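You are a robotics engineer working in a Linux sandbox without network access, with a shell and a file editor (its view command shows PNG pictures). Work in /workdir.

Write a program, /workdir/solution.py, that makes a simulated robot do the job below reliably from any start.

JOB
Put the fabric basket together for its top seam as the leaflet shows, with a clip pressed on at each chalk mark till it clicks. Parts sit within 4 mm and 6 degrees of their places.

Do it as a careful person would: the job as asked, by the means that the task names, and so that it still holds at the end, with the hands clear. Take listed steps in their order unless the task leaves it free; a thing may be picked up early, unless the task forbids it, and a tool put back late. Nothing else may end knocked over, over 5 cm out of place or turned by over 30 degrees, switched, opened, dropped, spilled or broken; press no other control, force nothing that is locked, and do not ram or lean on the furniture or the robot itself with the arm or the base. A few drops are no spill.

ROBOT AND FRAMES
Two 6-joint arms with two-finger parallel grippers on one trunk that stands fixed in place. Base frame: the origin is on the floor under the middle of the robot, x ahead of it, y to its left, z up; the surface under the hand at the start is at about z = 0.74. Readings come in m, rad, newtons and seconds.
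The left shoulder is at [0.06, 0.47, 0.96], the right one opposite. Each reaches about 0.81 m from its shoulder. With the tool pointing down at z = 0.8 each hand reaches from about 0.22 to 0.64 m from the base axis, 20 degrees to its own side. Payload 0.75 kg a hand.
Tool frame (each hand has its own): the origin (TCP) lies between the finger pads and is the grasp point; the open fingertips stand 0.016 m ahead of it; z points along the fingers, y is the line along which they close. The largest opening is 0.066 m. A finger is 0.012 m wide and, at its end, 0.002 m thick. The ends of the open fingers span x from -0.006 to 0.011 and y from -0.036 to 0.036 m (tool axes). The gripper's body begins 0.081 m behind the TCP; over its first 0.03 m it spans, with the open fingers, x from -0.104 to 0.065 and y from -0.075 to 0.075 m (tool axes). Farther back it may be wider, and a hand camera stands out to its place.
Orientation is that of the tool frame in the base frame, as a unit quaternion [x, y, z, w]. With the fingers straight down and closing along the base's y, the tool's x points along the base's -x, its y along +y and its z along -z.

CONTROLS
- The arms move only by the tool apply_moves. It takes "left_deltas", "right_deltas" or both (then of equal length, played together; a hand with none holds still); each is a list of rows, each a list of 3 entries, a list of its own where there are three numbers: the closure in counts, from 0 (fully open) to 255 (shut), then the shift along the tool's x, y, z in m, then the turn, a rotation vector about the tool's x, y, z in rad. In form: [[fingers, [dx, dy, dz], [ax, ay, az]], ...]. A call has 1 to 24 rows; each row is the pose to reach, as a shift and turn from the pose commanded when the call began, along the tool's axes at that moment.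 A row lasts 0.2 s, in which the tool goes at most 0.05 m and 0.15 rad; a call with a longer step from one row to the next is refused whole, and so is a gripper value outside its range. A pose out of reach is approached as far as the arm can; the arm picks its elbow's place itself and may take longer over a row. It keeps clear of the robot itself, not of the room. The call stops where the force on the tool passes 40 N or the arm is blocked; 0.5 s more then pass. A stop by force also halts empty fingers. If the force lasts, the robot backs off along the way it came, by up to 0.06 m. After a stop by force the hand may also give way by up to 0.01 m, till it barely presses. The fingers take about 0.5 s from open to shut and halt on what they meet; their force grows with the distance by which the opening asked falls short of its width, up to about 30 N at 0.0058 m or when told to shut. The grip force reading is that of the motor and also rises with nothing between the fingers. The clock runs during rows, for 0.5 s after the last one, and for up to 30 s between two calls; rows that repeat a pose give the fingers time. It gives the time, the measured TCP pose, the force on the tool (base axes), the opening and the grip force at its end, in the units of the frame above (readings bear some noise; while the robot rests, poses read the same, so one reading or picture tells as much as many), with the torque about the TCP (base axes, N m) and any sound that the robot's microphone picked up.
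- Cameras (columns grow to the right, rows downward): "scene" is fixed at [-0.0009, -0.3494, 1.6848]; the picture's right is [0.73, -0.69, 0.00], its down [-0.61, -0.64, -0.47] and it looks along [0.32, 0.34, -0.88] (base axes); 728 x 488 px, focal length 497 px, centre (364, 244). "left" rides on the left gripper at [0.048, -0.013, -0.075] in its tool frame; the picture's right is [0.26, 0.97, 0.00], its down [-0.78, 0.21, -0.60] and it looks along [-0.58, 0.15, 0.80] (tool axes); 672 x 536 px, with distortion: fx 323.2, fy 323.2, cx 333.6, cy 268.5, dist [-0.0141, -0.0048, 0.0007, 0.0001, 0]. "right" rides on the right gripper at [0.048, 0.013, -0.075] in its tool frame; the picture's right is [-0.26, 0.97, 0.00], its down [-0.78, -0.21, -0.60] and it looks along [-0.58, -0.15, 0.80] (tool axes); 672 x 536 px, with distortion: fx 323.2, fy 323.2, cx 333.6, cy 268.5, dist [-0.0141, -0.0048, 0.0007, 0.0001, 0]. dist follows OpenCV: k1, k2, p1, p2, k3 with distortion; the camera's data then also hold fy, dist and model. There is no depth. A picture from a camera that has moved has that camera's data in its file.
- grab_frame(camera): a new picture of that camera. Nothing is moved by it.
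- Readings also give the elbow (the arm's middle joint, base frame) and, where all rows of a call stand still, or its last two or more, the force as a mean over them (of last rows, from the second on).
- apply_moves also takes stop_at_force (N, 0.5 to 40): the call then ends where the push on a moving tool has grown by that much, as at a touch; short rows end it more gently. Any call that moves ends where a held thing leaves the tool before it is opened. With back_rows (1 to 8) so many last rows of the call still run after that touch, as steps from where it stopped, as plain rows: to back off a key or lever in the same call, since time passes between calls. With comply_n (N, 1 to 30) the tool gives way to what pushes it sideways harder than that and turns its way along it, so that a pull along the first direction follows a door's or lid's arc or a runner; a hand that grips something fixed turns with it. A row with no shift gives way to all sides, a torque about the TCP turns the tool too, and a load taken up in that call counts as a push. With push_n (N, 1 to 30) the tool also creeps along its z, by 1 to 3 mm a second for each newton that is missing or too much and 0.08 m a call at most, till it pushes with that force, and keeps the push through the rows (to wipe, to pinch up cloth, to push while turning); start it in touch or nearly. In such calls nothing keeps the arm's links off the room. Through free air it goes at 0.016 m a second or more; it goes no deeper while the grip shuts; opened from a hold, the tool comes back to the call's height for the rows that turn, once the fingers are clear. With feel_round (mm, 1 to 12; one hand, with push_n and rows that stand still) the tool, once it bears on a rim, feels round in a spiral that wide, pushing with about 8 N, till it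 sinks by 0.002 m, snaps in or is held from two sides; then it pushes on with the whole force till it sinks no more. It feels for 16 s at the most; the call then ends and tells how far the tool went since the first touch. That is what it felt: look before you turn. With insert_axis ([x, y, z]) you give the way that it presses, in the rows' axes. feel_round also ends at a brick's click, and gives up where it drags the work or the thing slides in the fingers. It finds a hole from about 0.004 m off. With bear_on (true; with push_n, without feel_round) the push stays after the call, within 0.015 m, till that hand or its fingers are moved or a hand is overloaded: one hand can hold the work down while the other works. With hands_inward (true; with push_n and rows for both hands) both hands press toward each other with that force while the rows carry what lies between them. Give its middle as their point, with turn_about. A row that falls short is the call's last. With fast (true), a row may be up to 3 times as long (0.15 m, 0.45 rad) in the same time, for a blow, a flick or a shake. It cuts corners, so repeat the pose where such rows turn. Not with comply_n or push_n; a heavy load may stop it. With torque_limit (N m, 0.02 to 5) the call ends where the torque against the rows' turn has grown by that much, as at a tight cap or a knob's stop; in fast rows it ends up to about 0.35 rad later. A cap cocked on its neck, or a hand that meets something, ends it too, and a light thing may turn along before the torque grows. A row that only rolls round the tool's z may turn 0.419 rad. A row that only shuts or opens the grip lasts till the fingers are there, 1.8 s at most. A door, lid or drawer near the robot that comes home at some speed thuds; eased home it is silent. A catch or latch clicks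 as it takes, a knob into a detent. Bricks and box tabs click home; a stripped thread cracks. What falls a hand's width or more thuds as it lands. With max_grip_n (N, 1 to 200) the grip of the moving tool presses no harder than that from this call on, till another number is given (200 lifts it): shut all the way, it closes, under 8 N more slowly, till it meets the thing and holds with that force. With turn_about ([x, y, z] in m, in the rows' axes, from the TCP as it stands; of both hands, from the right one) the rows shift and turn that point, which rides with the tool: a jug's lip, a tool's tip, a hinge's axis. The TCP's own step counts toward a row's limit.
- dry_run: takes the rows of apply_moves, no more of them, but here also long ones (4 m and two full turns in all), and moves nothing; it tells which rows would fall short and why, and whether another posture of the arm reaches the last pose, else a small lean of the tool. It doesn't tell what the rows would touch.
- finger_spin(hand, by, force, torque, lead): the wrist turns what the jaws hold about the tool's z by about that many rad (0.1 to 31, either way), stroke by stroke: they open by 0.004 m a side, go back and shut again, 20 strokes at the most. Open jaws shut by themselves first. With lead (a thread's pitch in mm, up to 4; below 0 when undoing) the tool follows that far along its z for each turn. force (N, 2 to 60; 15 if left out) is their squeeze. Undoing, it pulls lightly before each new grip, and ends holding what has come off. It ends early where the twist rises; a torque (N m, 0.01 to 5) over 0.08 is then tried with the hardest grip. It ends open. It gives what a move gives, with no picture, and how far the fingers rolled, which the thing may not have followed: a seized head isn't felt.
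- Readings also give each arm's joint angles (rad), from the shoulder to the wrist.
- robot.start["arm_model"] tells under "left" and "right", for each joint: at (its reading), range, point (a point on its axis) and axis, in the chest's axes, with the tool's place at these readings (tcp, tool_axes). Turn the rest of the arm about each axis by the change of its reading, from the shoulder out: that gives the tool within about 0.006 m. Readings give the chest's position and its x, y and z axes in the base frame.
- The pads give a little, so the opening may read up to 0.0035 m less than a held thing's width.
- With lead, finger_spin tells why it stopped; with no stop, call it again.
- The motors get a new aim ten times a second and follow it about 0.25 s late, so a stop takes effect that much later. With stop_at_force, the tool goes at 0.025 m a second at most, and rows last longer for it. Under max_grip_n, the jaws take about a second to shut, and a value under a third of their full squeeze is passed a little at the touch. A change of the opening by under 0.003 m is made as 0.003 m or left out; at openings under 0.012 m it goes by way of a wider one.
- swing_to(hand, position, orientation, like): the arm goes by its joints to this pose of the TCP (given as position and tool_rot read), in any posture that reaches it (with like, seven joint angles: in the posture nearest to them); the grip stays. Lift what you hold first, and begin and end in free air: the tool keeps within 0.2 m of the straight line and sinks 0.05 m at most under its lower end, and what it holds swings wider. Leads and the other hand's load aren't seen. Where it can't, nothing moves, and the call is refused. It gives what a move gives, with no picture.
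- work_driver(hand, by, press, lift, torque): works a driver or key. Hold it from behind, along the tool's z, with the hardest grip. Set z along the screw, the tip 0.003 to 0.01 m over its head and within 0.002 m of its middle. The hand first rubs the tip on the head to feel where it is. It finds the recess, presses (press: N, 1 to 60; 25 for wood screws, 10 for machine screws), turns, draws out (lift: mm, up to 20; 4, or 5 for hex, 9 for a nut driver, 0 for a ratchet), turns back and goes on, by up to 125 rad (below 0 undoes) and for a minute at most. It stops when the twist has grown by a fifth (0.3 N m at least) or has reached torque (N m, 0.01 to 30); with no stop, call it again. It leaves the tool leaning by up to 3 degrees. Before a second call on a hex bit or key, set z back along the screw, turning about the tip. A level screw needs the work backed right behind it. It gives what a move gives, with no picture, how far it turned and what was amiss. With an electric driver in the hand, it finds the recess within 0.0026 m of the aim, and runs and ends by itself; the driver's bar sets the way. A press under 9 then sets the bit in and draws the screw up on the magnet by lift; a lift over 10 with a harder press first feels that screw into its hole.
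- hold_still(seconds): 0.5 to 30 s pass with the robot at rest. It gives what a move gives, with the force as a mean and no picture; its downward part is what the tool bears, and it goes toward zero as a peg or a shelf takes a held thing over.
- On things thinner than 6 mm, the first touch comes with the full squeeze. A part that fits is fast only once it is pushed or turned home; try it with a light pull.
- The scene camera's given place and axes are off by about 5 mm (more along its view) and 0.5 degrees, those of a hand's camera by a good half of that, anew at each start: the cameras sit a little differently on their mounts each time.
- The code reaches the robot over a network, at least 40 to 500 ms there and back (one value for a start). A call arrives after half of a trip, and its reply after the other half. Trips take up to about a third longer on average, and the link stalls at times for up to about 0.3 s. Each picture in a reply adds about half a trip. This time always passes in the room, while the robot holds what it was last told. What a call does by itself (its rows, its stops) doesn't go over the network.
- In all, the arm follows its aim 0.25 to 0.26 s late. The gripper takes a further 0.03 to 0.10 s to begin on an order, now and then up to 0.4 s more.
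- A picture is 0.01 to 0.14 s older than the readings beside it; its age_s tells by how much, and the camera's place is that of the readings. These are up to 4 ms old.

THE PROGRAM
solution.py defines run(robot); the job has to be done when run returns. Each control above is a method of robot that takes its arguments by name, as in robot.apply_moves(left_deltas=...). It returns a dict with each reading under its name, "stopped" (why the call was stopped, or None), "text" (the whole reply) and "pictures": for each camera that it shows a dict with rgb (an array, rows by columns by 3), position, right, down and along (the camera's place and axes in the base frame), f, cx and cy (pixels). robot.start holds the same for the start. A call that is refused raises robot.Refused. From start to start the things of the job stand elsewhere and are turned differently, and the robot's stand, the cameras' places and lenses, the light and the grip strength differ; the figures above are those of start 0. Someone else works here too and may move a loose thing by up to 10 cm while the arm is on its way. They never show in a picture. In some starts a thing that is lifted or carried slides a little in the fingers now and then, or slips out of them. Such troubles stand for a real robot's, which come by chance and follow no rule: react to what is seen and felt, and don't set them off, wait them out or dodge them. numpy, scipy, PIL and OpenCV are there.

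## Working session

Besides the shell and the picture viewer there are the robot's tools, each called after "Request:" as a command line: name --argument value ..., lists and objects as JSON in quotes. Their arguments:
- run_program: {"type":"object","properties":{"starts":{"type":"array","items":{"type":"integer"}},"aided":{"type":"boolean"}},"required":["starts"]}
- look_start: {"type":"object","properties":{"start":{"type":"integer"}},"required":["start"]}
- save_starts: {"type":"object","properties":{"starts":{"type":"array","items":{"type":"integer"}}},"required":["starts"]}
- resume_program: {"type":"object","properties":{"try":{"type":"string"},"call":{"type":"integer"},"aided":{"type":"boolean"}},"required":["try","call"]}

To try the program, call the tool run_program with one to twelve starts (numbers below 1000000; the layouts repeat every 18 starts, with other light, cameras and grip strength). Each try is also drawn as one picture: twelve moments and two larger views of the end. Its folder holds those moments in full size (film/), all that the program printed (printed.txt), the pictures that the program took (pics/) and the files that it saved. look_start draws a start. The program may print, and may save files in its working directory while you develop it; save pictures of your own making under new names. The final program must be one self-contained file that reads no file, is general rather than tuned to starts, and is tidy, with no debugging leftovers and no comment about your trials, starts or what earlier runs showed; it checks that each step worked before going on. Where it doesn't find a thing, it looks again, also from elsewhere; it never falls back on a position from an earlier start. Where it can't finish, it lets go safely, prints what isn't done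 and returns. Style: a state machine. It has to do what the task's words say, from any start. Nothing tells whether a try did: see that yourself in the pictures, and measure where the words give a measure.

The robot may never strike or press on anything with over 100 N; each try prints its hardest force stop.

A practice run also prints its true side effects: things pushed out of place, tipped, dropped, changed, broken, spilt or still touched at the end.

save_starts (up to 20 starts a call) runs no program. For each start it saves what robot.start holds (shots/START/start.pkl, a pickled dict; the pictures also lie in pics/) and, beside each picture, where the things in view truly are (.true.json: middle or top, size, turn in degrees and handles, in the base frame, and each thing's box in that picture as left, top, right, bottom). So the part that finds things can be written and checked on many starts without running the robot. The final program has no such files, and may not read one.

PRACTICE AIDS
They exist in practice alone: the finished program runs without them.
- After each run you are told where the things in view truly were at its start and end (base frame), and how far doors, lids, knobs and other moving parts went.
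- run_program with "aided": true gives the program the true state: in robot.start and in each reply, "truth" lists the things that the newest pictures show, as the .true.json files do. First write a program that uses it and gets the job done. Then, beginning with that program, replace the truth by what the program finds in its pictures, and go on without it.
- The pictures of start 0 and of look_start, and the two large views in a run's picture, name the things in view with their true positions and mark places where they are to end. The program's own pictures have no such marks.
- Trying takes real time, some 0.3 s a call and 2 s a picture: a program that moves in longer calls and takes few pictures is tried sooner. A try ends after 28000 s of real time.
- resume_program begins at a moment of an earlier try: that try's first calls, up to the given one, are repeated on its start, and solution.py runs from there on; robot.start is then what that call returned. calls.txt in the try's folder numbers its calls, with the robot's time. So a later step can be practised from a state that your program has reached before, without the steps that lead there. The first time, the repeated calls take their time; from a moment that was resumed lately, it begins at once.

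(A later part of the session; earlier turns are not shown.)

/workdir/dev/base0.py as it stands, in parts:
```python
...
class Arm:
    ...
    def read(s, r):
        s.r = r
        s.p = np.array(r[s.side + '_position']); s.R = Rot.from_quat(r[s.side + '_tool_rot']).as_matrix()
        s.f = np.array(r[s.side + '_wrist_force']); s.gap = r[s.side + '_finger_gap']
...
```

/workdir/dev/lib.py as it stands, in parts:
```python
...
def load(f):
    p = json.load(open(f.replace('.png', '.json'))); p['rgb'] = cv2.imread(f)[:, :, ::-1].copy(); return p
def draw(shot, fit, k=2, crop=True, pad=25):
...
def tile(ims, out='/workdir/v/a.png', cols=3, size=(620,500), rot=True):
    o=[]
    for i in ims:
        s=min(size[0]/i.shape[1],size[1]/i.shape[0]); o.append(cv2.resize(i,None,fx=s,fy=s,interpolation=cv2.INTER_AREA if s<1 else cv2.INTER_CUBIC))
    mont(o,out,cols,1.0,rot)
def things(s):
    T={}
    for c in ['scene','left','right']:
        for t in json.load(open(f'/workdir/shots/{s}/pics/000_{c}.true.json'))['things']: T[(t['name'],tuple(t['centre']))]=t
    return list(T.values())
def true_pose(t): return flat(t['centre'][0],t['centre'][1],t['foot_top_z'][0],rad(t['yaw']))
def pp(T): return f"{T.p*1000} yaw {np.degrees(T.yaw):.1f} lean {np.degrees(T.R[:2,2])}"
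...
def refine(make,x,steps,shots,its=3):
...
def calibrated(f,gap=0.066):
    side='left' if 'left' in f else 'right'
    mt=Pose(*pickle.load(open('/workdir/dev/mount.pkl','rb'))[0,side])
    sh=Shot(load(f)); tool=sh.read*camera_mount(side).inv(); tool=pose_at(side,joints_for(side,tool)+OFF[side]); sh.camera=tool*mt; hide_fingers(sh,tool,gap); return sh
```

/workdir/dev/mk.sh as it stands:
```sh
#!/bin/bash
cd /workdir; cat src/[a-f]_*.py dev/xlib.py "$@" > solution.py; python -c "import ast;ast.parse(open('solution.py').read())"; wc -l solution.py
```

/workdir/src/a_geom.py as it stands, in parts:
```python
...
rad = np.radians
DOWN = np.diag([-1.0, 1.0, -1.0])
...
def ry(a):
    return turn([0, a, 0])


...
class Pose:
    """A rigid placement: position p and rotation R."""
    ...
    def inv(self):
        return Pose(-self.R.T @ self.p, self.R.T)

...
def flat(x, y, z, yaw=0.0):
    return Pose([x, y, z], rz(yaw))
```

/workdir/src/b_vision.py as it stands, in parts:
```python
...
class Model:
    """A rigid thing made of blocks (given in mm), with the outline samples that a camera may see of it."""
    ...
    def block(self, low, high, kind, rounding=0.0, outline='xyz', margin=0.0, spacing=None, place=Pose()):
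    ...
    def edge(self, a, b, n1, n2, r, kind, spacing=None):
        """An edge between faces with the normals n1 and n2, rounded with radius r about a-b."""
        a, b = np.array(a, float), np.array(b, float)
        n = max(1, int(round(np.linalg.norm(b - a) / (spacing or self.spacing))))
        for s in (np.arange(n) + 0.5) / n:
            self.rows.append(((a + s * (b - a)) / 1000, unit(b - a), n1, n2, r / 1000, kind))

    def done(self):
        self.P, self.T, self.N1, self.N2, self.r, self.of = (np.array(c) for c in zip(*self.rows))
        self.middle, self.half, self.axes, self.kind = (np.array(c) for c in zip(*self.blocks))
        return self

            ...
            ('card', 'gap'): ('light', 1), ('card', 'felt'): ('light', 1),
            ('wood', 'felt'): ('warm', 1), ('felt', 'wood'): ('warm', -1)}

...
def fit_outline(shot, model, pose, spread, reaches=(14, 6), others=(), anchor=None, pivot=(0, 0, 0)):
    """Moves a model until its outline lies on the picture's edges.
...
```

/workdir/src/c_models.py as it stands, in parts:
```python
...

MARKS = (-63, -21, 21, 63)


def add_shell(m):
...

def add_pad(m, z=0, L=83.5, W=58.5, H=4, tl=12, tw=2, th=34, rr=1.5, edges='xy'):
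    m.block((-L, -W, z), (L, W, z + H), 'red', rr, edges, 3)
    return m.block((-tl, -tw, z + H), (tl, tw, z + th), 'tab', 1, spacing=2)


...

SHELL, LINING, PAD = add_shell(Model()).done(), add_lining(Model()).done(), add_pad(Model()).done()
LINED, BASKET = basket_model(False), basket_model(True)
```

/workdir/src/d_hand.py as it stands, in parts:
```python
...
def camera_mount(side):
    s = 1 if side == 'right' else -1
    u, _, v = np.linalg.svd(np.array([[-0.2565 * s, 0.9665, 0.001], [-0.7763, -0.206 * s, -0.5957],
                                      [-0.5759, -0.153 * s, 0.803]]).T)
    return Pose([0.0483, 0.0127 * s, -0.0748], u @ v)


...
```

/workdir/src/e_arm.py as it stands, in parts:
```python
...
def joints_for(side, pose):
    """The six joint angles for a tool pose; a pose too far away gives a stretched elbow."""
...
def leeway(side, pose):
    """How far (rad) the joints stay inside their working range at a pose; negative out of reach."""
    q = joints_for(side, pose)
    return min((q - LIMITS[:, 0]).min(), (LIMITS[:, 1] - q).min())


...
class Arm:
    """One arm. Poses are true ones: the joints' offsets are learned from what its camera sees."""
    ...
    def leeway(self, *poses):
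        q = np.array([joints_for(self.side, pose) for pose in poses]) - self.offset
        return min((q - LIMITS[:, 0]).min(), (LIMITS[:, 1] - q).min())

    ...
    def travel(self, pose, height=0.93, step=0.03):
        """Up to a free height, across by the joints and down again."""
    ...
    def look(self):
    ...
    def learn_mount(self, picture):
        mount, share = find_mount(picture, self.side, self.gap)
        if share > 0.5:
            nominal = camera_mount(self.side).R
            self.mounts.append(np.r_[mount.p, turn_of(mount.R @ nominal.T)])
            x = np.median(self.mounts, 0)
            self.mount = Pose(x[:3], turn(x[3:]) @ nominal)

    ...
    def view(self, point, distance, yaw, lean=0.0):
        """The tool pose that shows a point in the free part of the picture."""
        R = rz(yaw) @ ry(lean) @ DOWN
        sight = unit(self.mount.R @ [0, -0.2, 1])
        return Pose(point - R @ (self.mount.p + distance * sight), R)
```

View /workdir/v/a.png

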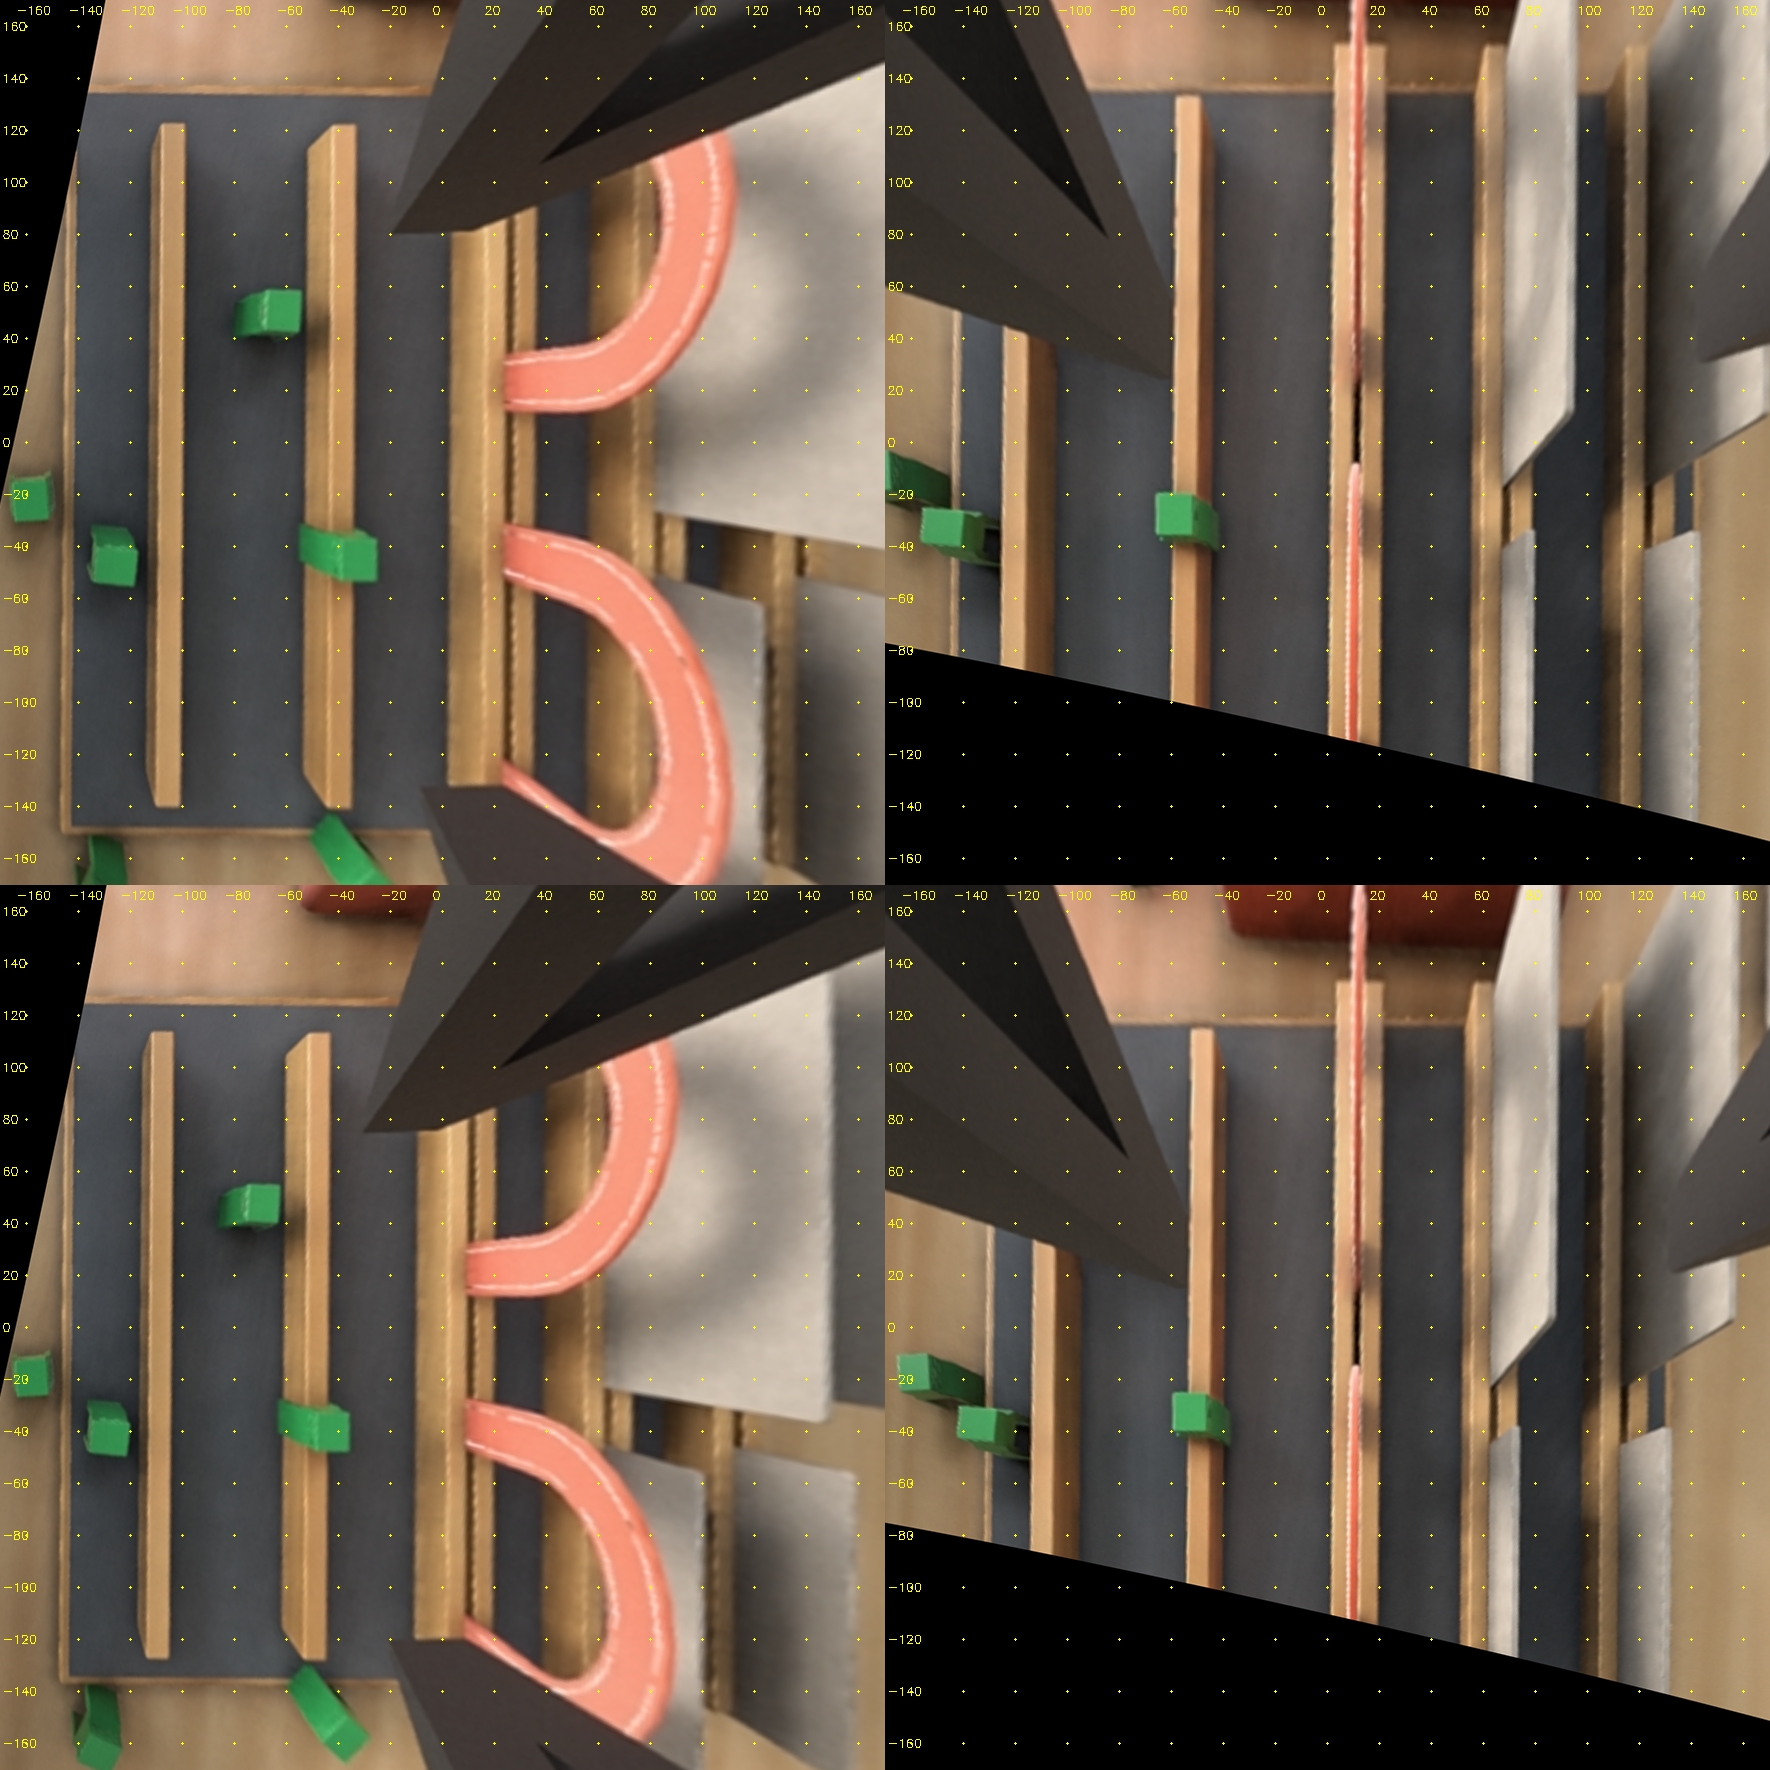

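```bash
cd /workdir; python - <<'E'
s=open('src/c_models.py').read()
s=s.replace('''def add_pad(m, z=0, L=83.5, W=58.5, H=4, tl=12, tw=2, th=34, rr=1.5, edges='xy'):
    m.block((-L, -W, z), (L, W, z + H), 'red', rr, edges, 3)
    return m.block((-tl, -tw, z + H), (tl, tw, z + th), 'tab', 1, spacing=2)
''','''def add_pad(m):
    m.block((-83.5, -58.5, 0), (83.5, 58.5, 4), 'red', 1.5, 'xy', 3)
    return m.block((-13, -2, 4), (13, 2, 34), 'tab', 1, spacing=2)
''')
s=s.replace('''SHELL, LINING, PAD =''','''def rack_model(X=145, Y=143, b=3, r1=-108, r2=-48, rw=4, rl=120, rh=32, s1=12, s2=66, s3=116, si=1.7, so=8.5, sl=140, sh=30):
    m = Model(8).block((-X, -Y, 0), (X, Y, 7.9), 'wood', outline='')
    m.block((b - X, b - Y, 7.9), (X - b, Y - b, 8), 'felt', outline='xy', margin=3)
    for x in (r1, r2):
        m.block((x - rw, -rl, 8), (x + rw, rl, rh), 'wood', 0.6, 'y', 2).block((x - rw, -rl, 8), (x + rw, rl, rh), 'wood', 0.6, 'xz', spacing=3)
    for x in (s1, s2, s3):
        for s in (-1, 1):
            m.block((x + s * si, -sl, 8), (x + s * so, sl, sh), 'wood', 0.6, 'y', 2)
    return m.done()


def card_model(length, height):
    return Model(2.5).block((-length / 2, -1, 0), (length / 2, 1, height), 'card', 0.2, margin=0.5).done()


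def handle_model(ro=52, ri=32, zo=52, zi=53):
    m = Model(2.5)
    for s in (-1, 1):
        m.block((s * ri, -1, 0), (s * ro, 1, zo), 'strap', 0.2, 'z', 0.5)
        for t in (-1, 1):
            m.edge((s * (ri + 1), t * 0.8, 0.2), (s * (ro - 1), t * 0.8, 0.2), (0, t, 0), (0, 0, -1), 0.2, 'strap')
    for a in rad(np.arange(-85, 90, 10)):
        m.block((-0.088 * ro, -1, ri), (0.088 * ro, 1, ro), 'strap', 0.2, 'x', 1.5, 3.5, Pose([0, 0, zo], ry(a)))
    return m.done()


def clip_model(L=7, H=33, hw=6, lo=8, li=5.5, lz=19, sz=21, nz=24.5):
    m = Model(1.5).block((-L, -hw, lz), (L, hw, H), 'green', 0.1).block((-L, -lo + 1, lz), (L, lo - 1, (sz + nz) / 2), 'green', 0.1, 'z')
    for s in (-1, 1):
        m.block((-L, s * li, 3), (L, s * lo, sz), 'green', 0.1, 'xz')
        m.block((-L, s * (li + 1.2), 0), (L, s * lo, 3), 'green', 0.1)
    return m.done()


SHELL, LINING, PAD =''')
s+='''RACK, CLIP, HANDLE = rack_model(), clip_model(), handle_model()
LONG_CARD, SHORT_CARD = card_model(154, 92), card_model(104, 58)
'''
open('src/c_models.py','w').write(s)
s=open('src/b_vision.py').read()
s=s.replace("""            ('wood', 'felt'): ('warm', 1),""","""            ('strap', ''): ('cool', -1), ('strap', 'red'): (None, 0), ('strap', 'wood'): ('red', 1),
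            ('wood', 'felt'): ('warm', 1),""")
open('src/b_vision.py','w').write(s)
E
cat > dev/t21.py <<'E'
exec(open('/workdir/dev/lib.py').read())
T=flat(0.407,-0.217,0.74)
fs=['runs/003_start0/pics/0%d_right.png'%i for i in (16,18,20,22,25,29)]+['runs/005_start0/pics/0%d_right.png'%i for i in (35,41,50)]
S=[]
for f in fs:
    sh=calibrated(f); ft=fit_outline(sh,RACK,T,(0.01,)*3+(0.03,)*3,(20,8)); print(pp(ft.pose),ft.share,ft.count); S.append([sh,ft.pose])
x=refine(rack_model,[145,143,3,-108,-48,4,120,32,12,66,116,1.7,8.5,140,30],[0,0.7,0.5,0.5,0.5,0.3,0.7,0.5,0.5,0.5,0.5,0,0.3,0,0.5],S,3)
m=rack_model(*x)
tile([draw(s[0],fit_outline(s[0],m,s[1],(0.01,)*3+(0.03,)*3,())) for s in S[::2][:4]],cols=2,size=(640,480))
E
python dev/t21.py
```

```text
[ 405.61 -217.57  741.15] yaw -0.4 lean [0.72 0.03] 0.7178770949720671 257
[ 405.16 -217.79  741.14] yaw -0.5 lean [0.51 0.15] 0.6357615894039735 192
[ 405.13 -217.47  741.21] yaw -0.5 lean [0.83 0.04] 0.8473684210526315 161
[ 405.55 -217.46  741.35] yaw -0.5 lean [0.86 0.08] 0.7269938650306749 237
[ 406.18 -216.03  742.65] yaw -0.6 lean [0.94 0.52] 0.7982832618025751 186
[ 405.79 -216.23  742.72] yaw -0.6 lean [0.91 0.4 ] 0.7615384615384615 198
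[ 404.91 -218.13  740.32] yaw -0.8 lean [0.39 0.29] 0.7361963190184049 120
[ 404.63 -218.65  740.71] yaw -0.7 lean [0.16 0.53] 0.9195402298850575 80
[ 405.72 -213.52  738.46] yaw -0.5 lean [-0.55  0.28] 0.5244215938303342 204
0.5837984435259461
[ 145.    143.      2.56 -108.    -48.11    4.22  119.34   32.     12.35   65.5   116.      1.7     9.1   140.     30.  ] 0.4657529751862458
[ 145.    142.41    2.02 -108.    -48.06    4.22  119.34   32.     12.1    65.5   115.5     1.7     9.07  140.     30.  ] 0.3975210177262055
[ 145.    142.26    2.02 -108.    -48.06    4.22  119.35   32.13   12.13   65.7   116.      1.7     9.07  140.     30.  ] 0.388259714437243
```

View /workdir/v/a.png

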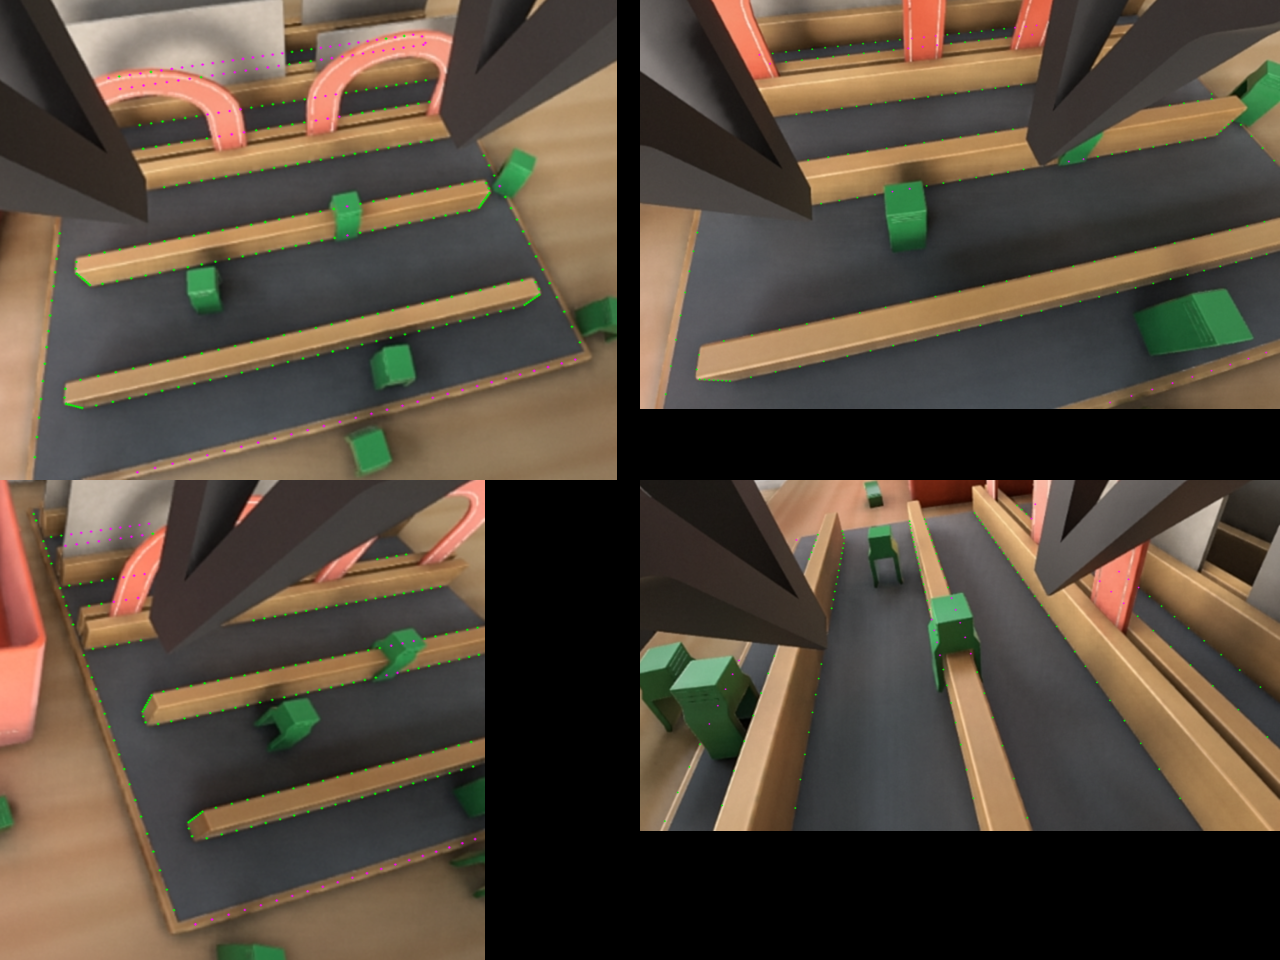

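```bash
cd /workdir; python - <<'E'
s=open('src/c_models.py').read()
a=s.index('def rack_model'); b=s.index('def card_model')
s=s[:a]+'''def rack_model():
    m = Model(8).block((-142.5, -142.5, 0), (142.5, 142.5, 7.9), 'wood', outline='')
    m.block((-140.3, -140.3, 7.9), (140.3, 140.3, 8), 'felt', outline='xy', margin=3)
    for x in CLIP_RAILS:
        m.block((x - 4.2, -119.5, 8), (x + 4.2, 119.5, 32), 'wood', 0.6, 'xyz', 1.5)
    for x in SLOTS:
        for s in (-1, 1):
            m.block((x + s * 1.7, -140, 8), (x + s * 9, 140, 30), 'wood', 0.6, 'y', 2)
    return m.done()


'''+s[b:]
s=s.replace("MARKS = (-63, -21, 21, 63)\n","MARKS = (-63, -21, 21, 63)\nCLIP_RAILS, SLOTS = (-108, -48), (12, 66, 116)\n")
open('src/c_models.py','w').write(s)
E
cat > dev/t22.py <<'E'
exec(open('/workdir/dev/lib.py').read())
T=flat(0.407,-0.217,0.74)
fs=['runs/003_start0/pics/0%d_right.png'%i for i in (16,18,20,22,25,27,29)]+['runs/005_start0/pics/0%d_right.png'%i for i in (35,37,41,44,46,50)]
H=[];C=[];ims=[]
for f in fs:
    sh=calibrated(f); K=fit_outline(sh,RACK,T,(0.01,)*3+(0.03,)*3,(20,8)).pose
    for y in (0.072,-0.072):
        ft=fit_outline(sh,HANDLE,K*flat(0.012,y,0.008,rad(90)),(0.005,0.001,0.001,0.02,0.01,0.01),(10,5),[(RACK,K)])
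        if ft.count>90: print('H',pp(K.inv()*ft.pose),ft.share,ft.count); H.append([sh,ft.pose]); ims.append(draw(sh,ft,3))
    for t in things(0):
        if t['name']=='binding clip' and t['tilt']==0:
            P=K*flat(0.407,-0.21,0.74).inv()*true_pose(t)
            ft=fit_outline(sh,CLIP,P,(0.003,0.003,0.001,0.01,0.01,0.05),(10,5),[(RACK,K)])
            d=np.linalg.norm(P.p-sh.camera.p)
            if ft.count>50 and d<0.19: print('C',pp(P.inv()*ft.pose),ft.share,ft.count,d); C.append([sh,ft.pose,ft])
refine(handle_model,[52,32,52,53],[0.3,0.3,0.5,0],H,2)
tile(ims[:2]+[draw(c[0],c[2],6,pad=10) for c in C[:10]],cols=4,size=(380,330))
E
python dev/t22.py
```

```text
C [ 0.22 -0.05 -0.68] yaw 0.3 lean [0.09 0.3 ] 0.8787878787878788 87 0.15315128244632192
C [-0.01  0.92 -0.51] yaw -0.5 lean [-0.06  0.07] 1.0 79 0.17067457990396187
C [ 1.57 -1.   -0.66] yaw 2.9 lean [-0.44 -0.12] 0.8666666666666667 52 0.16666377199030535
C [ 1.25 -0.09 -0.68] yaw 0.4 lean [-0.01  0.11] 0.845360824742268 82 0.13603210037552002
C [-1.53 -0.74 -0.83] yaw 0.2 lean [0.   0.22] 0.7285714285714285 51 0.187979836201128
C [ 2.1   0.71 -0.76] yaw -0.8 lean [-0.15  0.03] 0.935064935064935 72 0.1310860842631647
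C [-2.54 -2.84 -1.34] yaw 0.1 lean [0.11 0.29] 0.8514851485148515 86 0.12983018116712
C [ 0.96 -1.64 -0.78] yaw 0.6 lean [ 0.06 -0.06] 0.8650793650793651 109 0.14505802848743737
H [12.33 71.52  8.13] yaw 90.0 lean [ 0.33 -0.11] 0.8083333333333333 97
C [ 2.52 -0.32 -1.2 ] yaw -1.1 lean [0.01 0.39] 0.6695652173913044 77 0.12958206381843784
C [-0.4  -0.25 -0.61] yaw 0.6 lean [ 0.11 -0.21] 0.9146341463414634 75 0.17455971605052148
C [ 0.52 -0.57 -0.82] yaw 0.2 lean [-0.05  0.4 ] 1.0 53 0.13549976531707938
0.7027398097477849
[52.3  32.18 52.   53.  ] 0.6732204672368606
[52.06 32.18 51.32 53.  ] 0.6166468275574809
```

View /workdir/v/a.png

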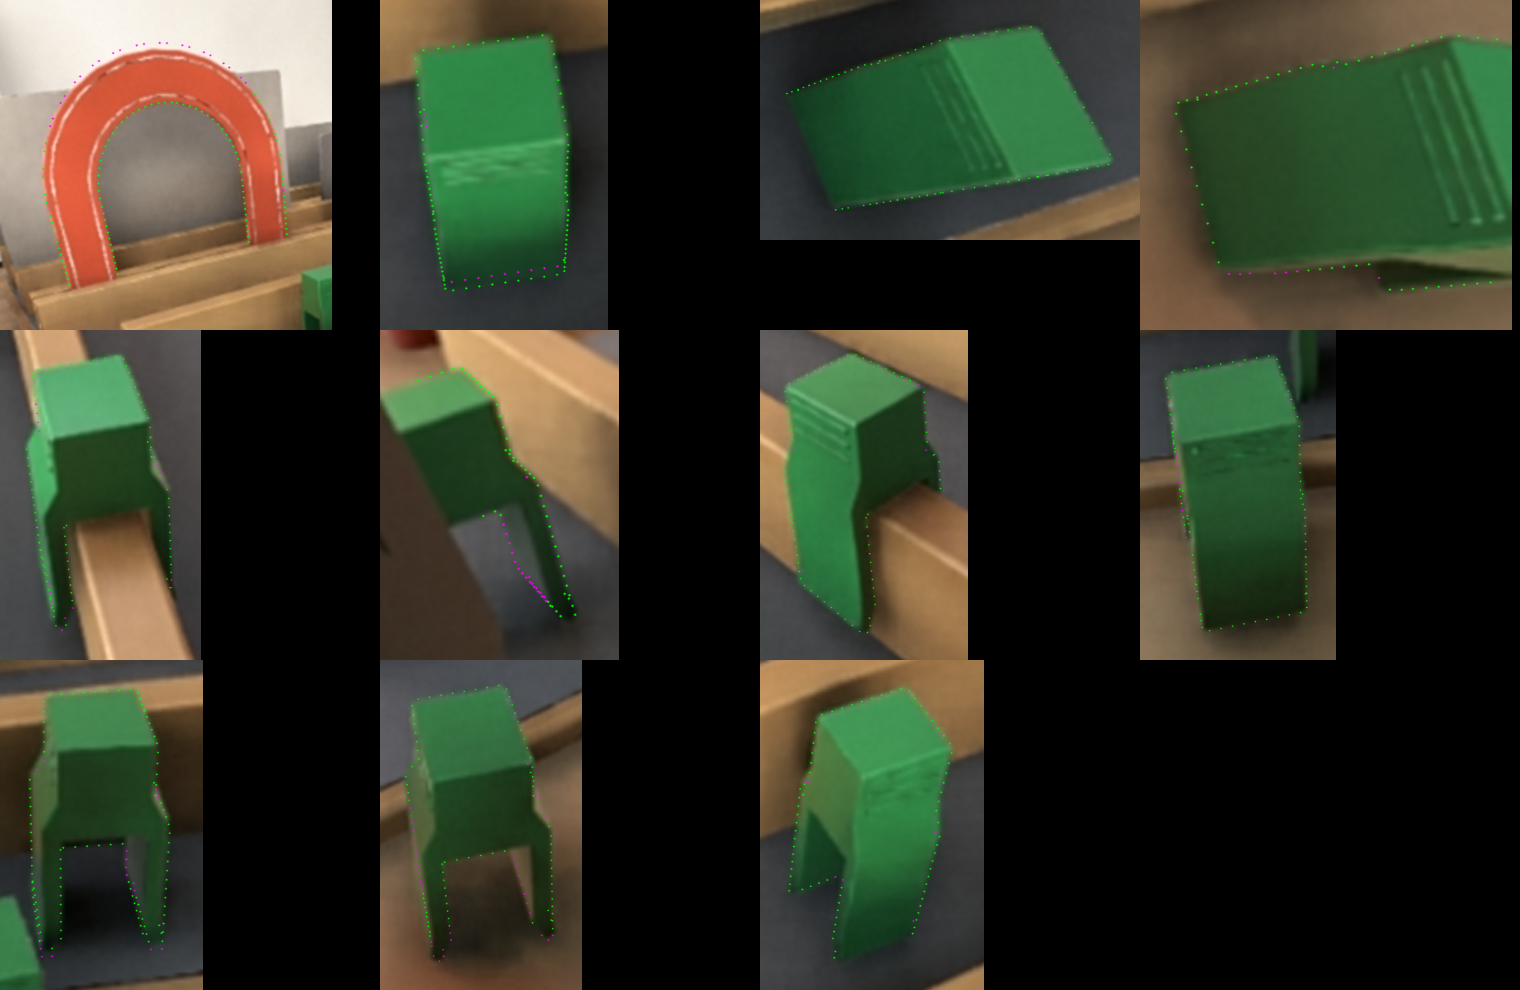

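```bash
cd /workdir; python dev/mont.py $(for i in $(seq 0 17); do echo shots/$i/pics/000_scene.png; done) -c 5 -s 0.5; python - <<'E'
import json
for i in range(18):
    j=json.load(open(f'/workdir/shots/{i}/pics/000_scene.json')); print(i,[round(x,2) for x in j['position']],round(j['f']),end=' | ')
E
```

```text
0 [-0.0, -0.35, 1.68] 497 | 1 [-0.31, 0.71, 1.86] 670 | 2 [0.07, -0.41, 1.72] 627 | 3 [0.02, -0.39, 1.63] 563 | 4 [0.05, 1.2, 1.29] 670 | 5 [0.24, 0.8, 1.47] 537 | 6 [0.25, -0.48, 1.65] 540 | 7 [-0.33, 0.78, 2.27] 670 | 8 [-0.37, 0.71, 1.83] 670 | 9 [0.22, 0.78, 1.39] 511 | 10 [-0.44, 0.95, 2.04] 670 | 11 [-0.05, -0.36, 1.68] 549 | 12 [-0.04, 0.4, 2.11] 670 | 13 [0.26, 0.82, 1.43] 495 | 14 [-0.33, 0.81, 2.18] 670 | 15 [0.13, 0.17, 1.83] 653 | 16 [-0.01, -0.44, 1.65] 584 | 17 [0.19, 0.65, 1.53] 493 | 
```

View /workdir/v/a.png

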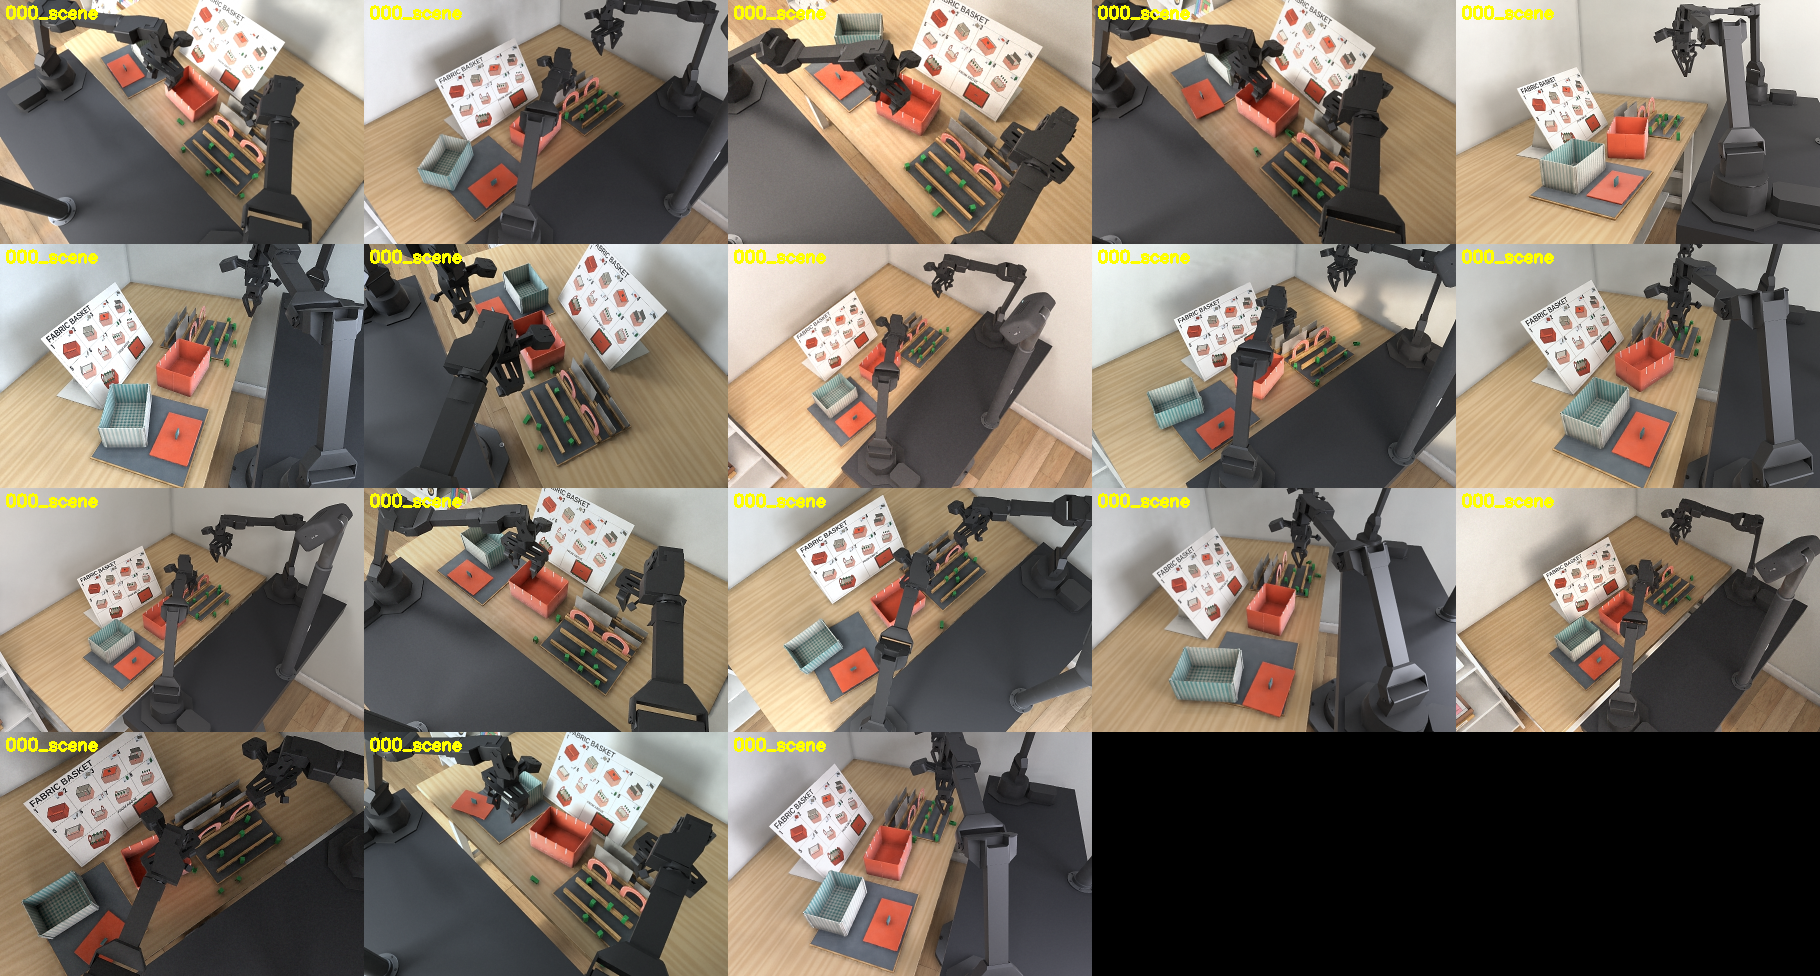

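```bash
cd /workdir; cat > dev/x4.py <<'E'


def run(robot):
    L,R=Arm(robot,'left'),Arm(robot,'right')
    for A in (L,R): A.learn_mount(robot.start['pictures'][A.side])
    for A,x,y,d,yaw,lean in ((R,0.42,-0.5,0.36,-30,0),(R,0.40,-0.21,0.36,0,0),(R,0.36,-0.1,0.33,60,-10),(R,0.42,-0.21,0.33,90,0),
                           (L,0.45,0.08,0.38,-45,-10),(L,0.42,0.37,0.38,-10,0),(L,0.5,0.4,0.38,-80,0)):
        P=A.view(np.array([x,y,0.76]),d,rad(yaw),rad(lean))
        try: A.travel(P,step=0.04); draw(A.look(),[],A.side,1)
        except Blocked as e: print('blocked',x,y,e)
        if yaw==90: R.travel(Pose([0.3,-0.4,1.05],DOWN),step=0.04)
    for A in (L,R): print(len(A.mounts),(np.array(A.mounts).std(0)*1000).round(1))
E
dev/mk.sh dev/x4.py; cat > dev/t23.py <<'E'
exec(open('/workdir/dev/lib.py').read())
class A: pass
for side,x,y,d,yaw,lean in (('right',0.42,-0.5,0.36,-30,0),('right',0.40,-0.21,0.36,0,0),('right',0.36,-0.1,0.33,60,-10),('right',0.42,-0.21,0.33,90,0),
                           ('left',0.45,0.08,0.38,-45,-10),('left',0.42,0.37,0.38,-10,0),('left',0.5,0.4,0.38,-80,0)):
    a=A(); a.mount=camera_mount(side); P=Arm.view(a,np.array([x,y,0.76]),d,rad(yaw),rad(lean)); print(P.p,leeway(side,P),joints_for(side,P))
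E
python dev/t23.py
```

```text
720 solution.py
[ 0.35 -0.43  1.01] 0.7447657940570012 [ 0.15 -0.21  1.97  0.    1.39  0.67]
[ 0.3  -0.18  1.01] 0.7112214025763439 [0.87 0.06 1.66 0.   1.42 0.87]
[ 0.28 -0.2   0.97] 0.7503040871957507 [ 0.88 -0.09  2.01  0.03  1.05 -0.18]
[ 0.4  -0.3   0.98] 0.7950835674574117 [ 0.47  0.09  1.72  0.    1.33 -1.1 ]
[0.32 0.17 1.01] 0.9116850704300674 [-0.86  0.03  1.72  0.01  1.21 -0.08]
[0.31 0.36 1.03] 0.6799835650796797 [-0.42 -0.28  1.97  0.    1.45 -0.24]
[0.45 0.5  1.03] 0.6332362355065053 [0.08 0.12 1.53 0.   1.5  1.48]
```

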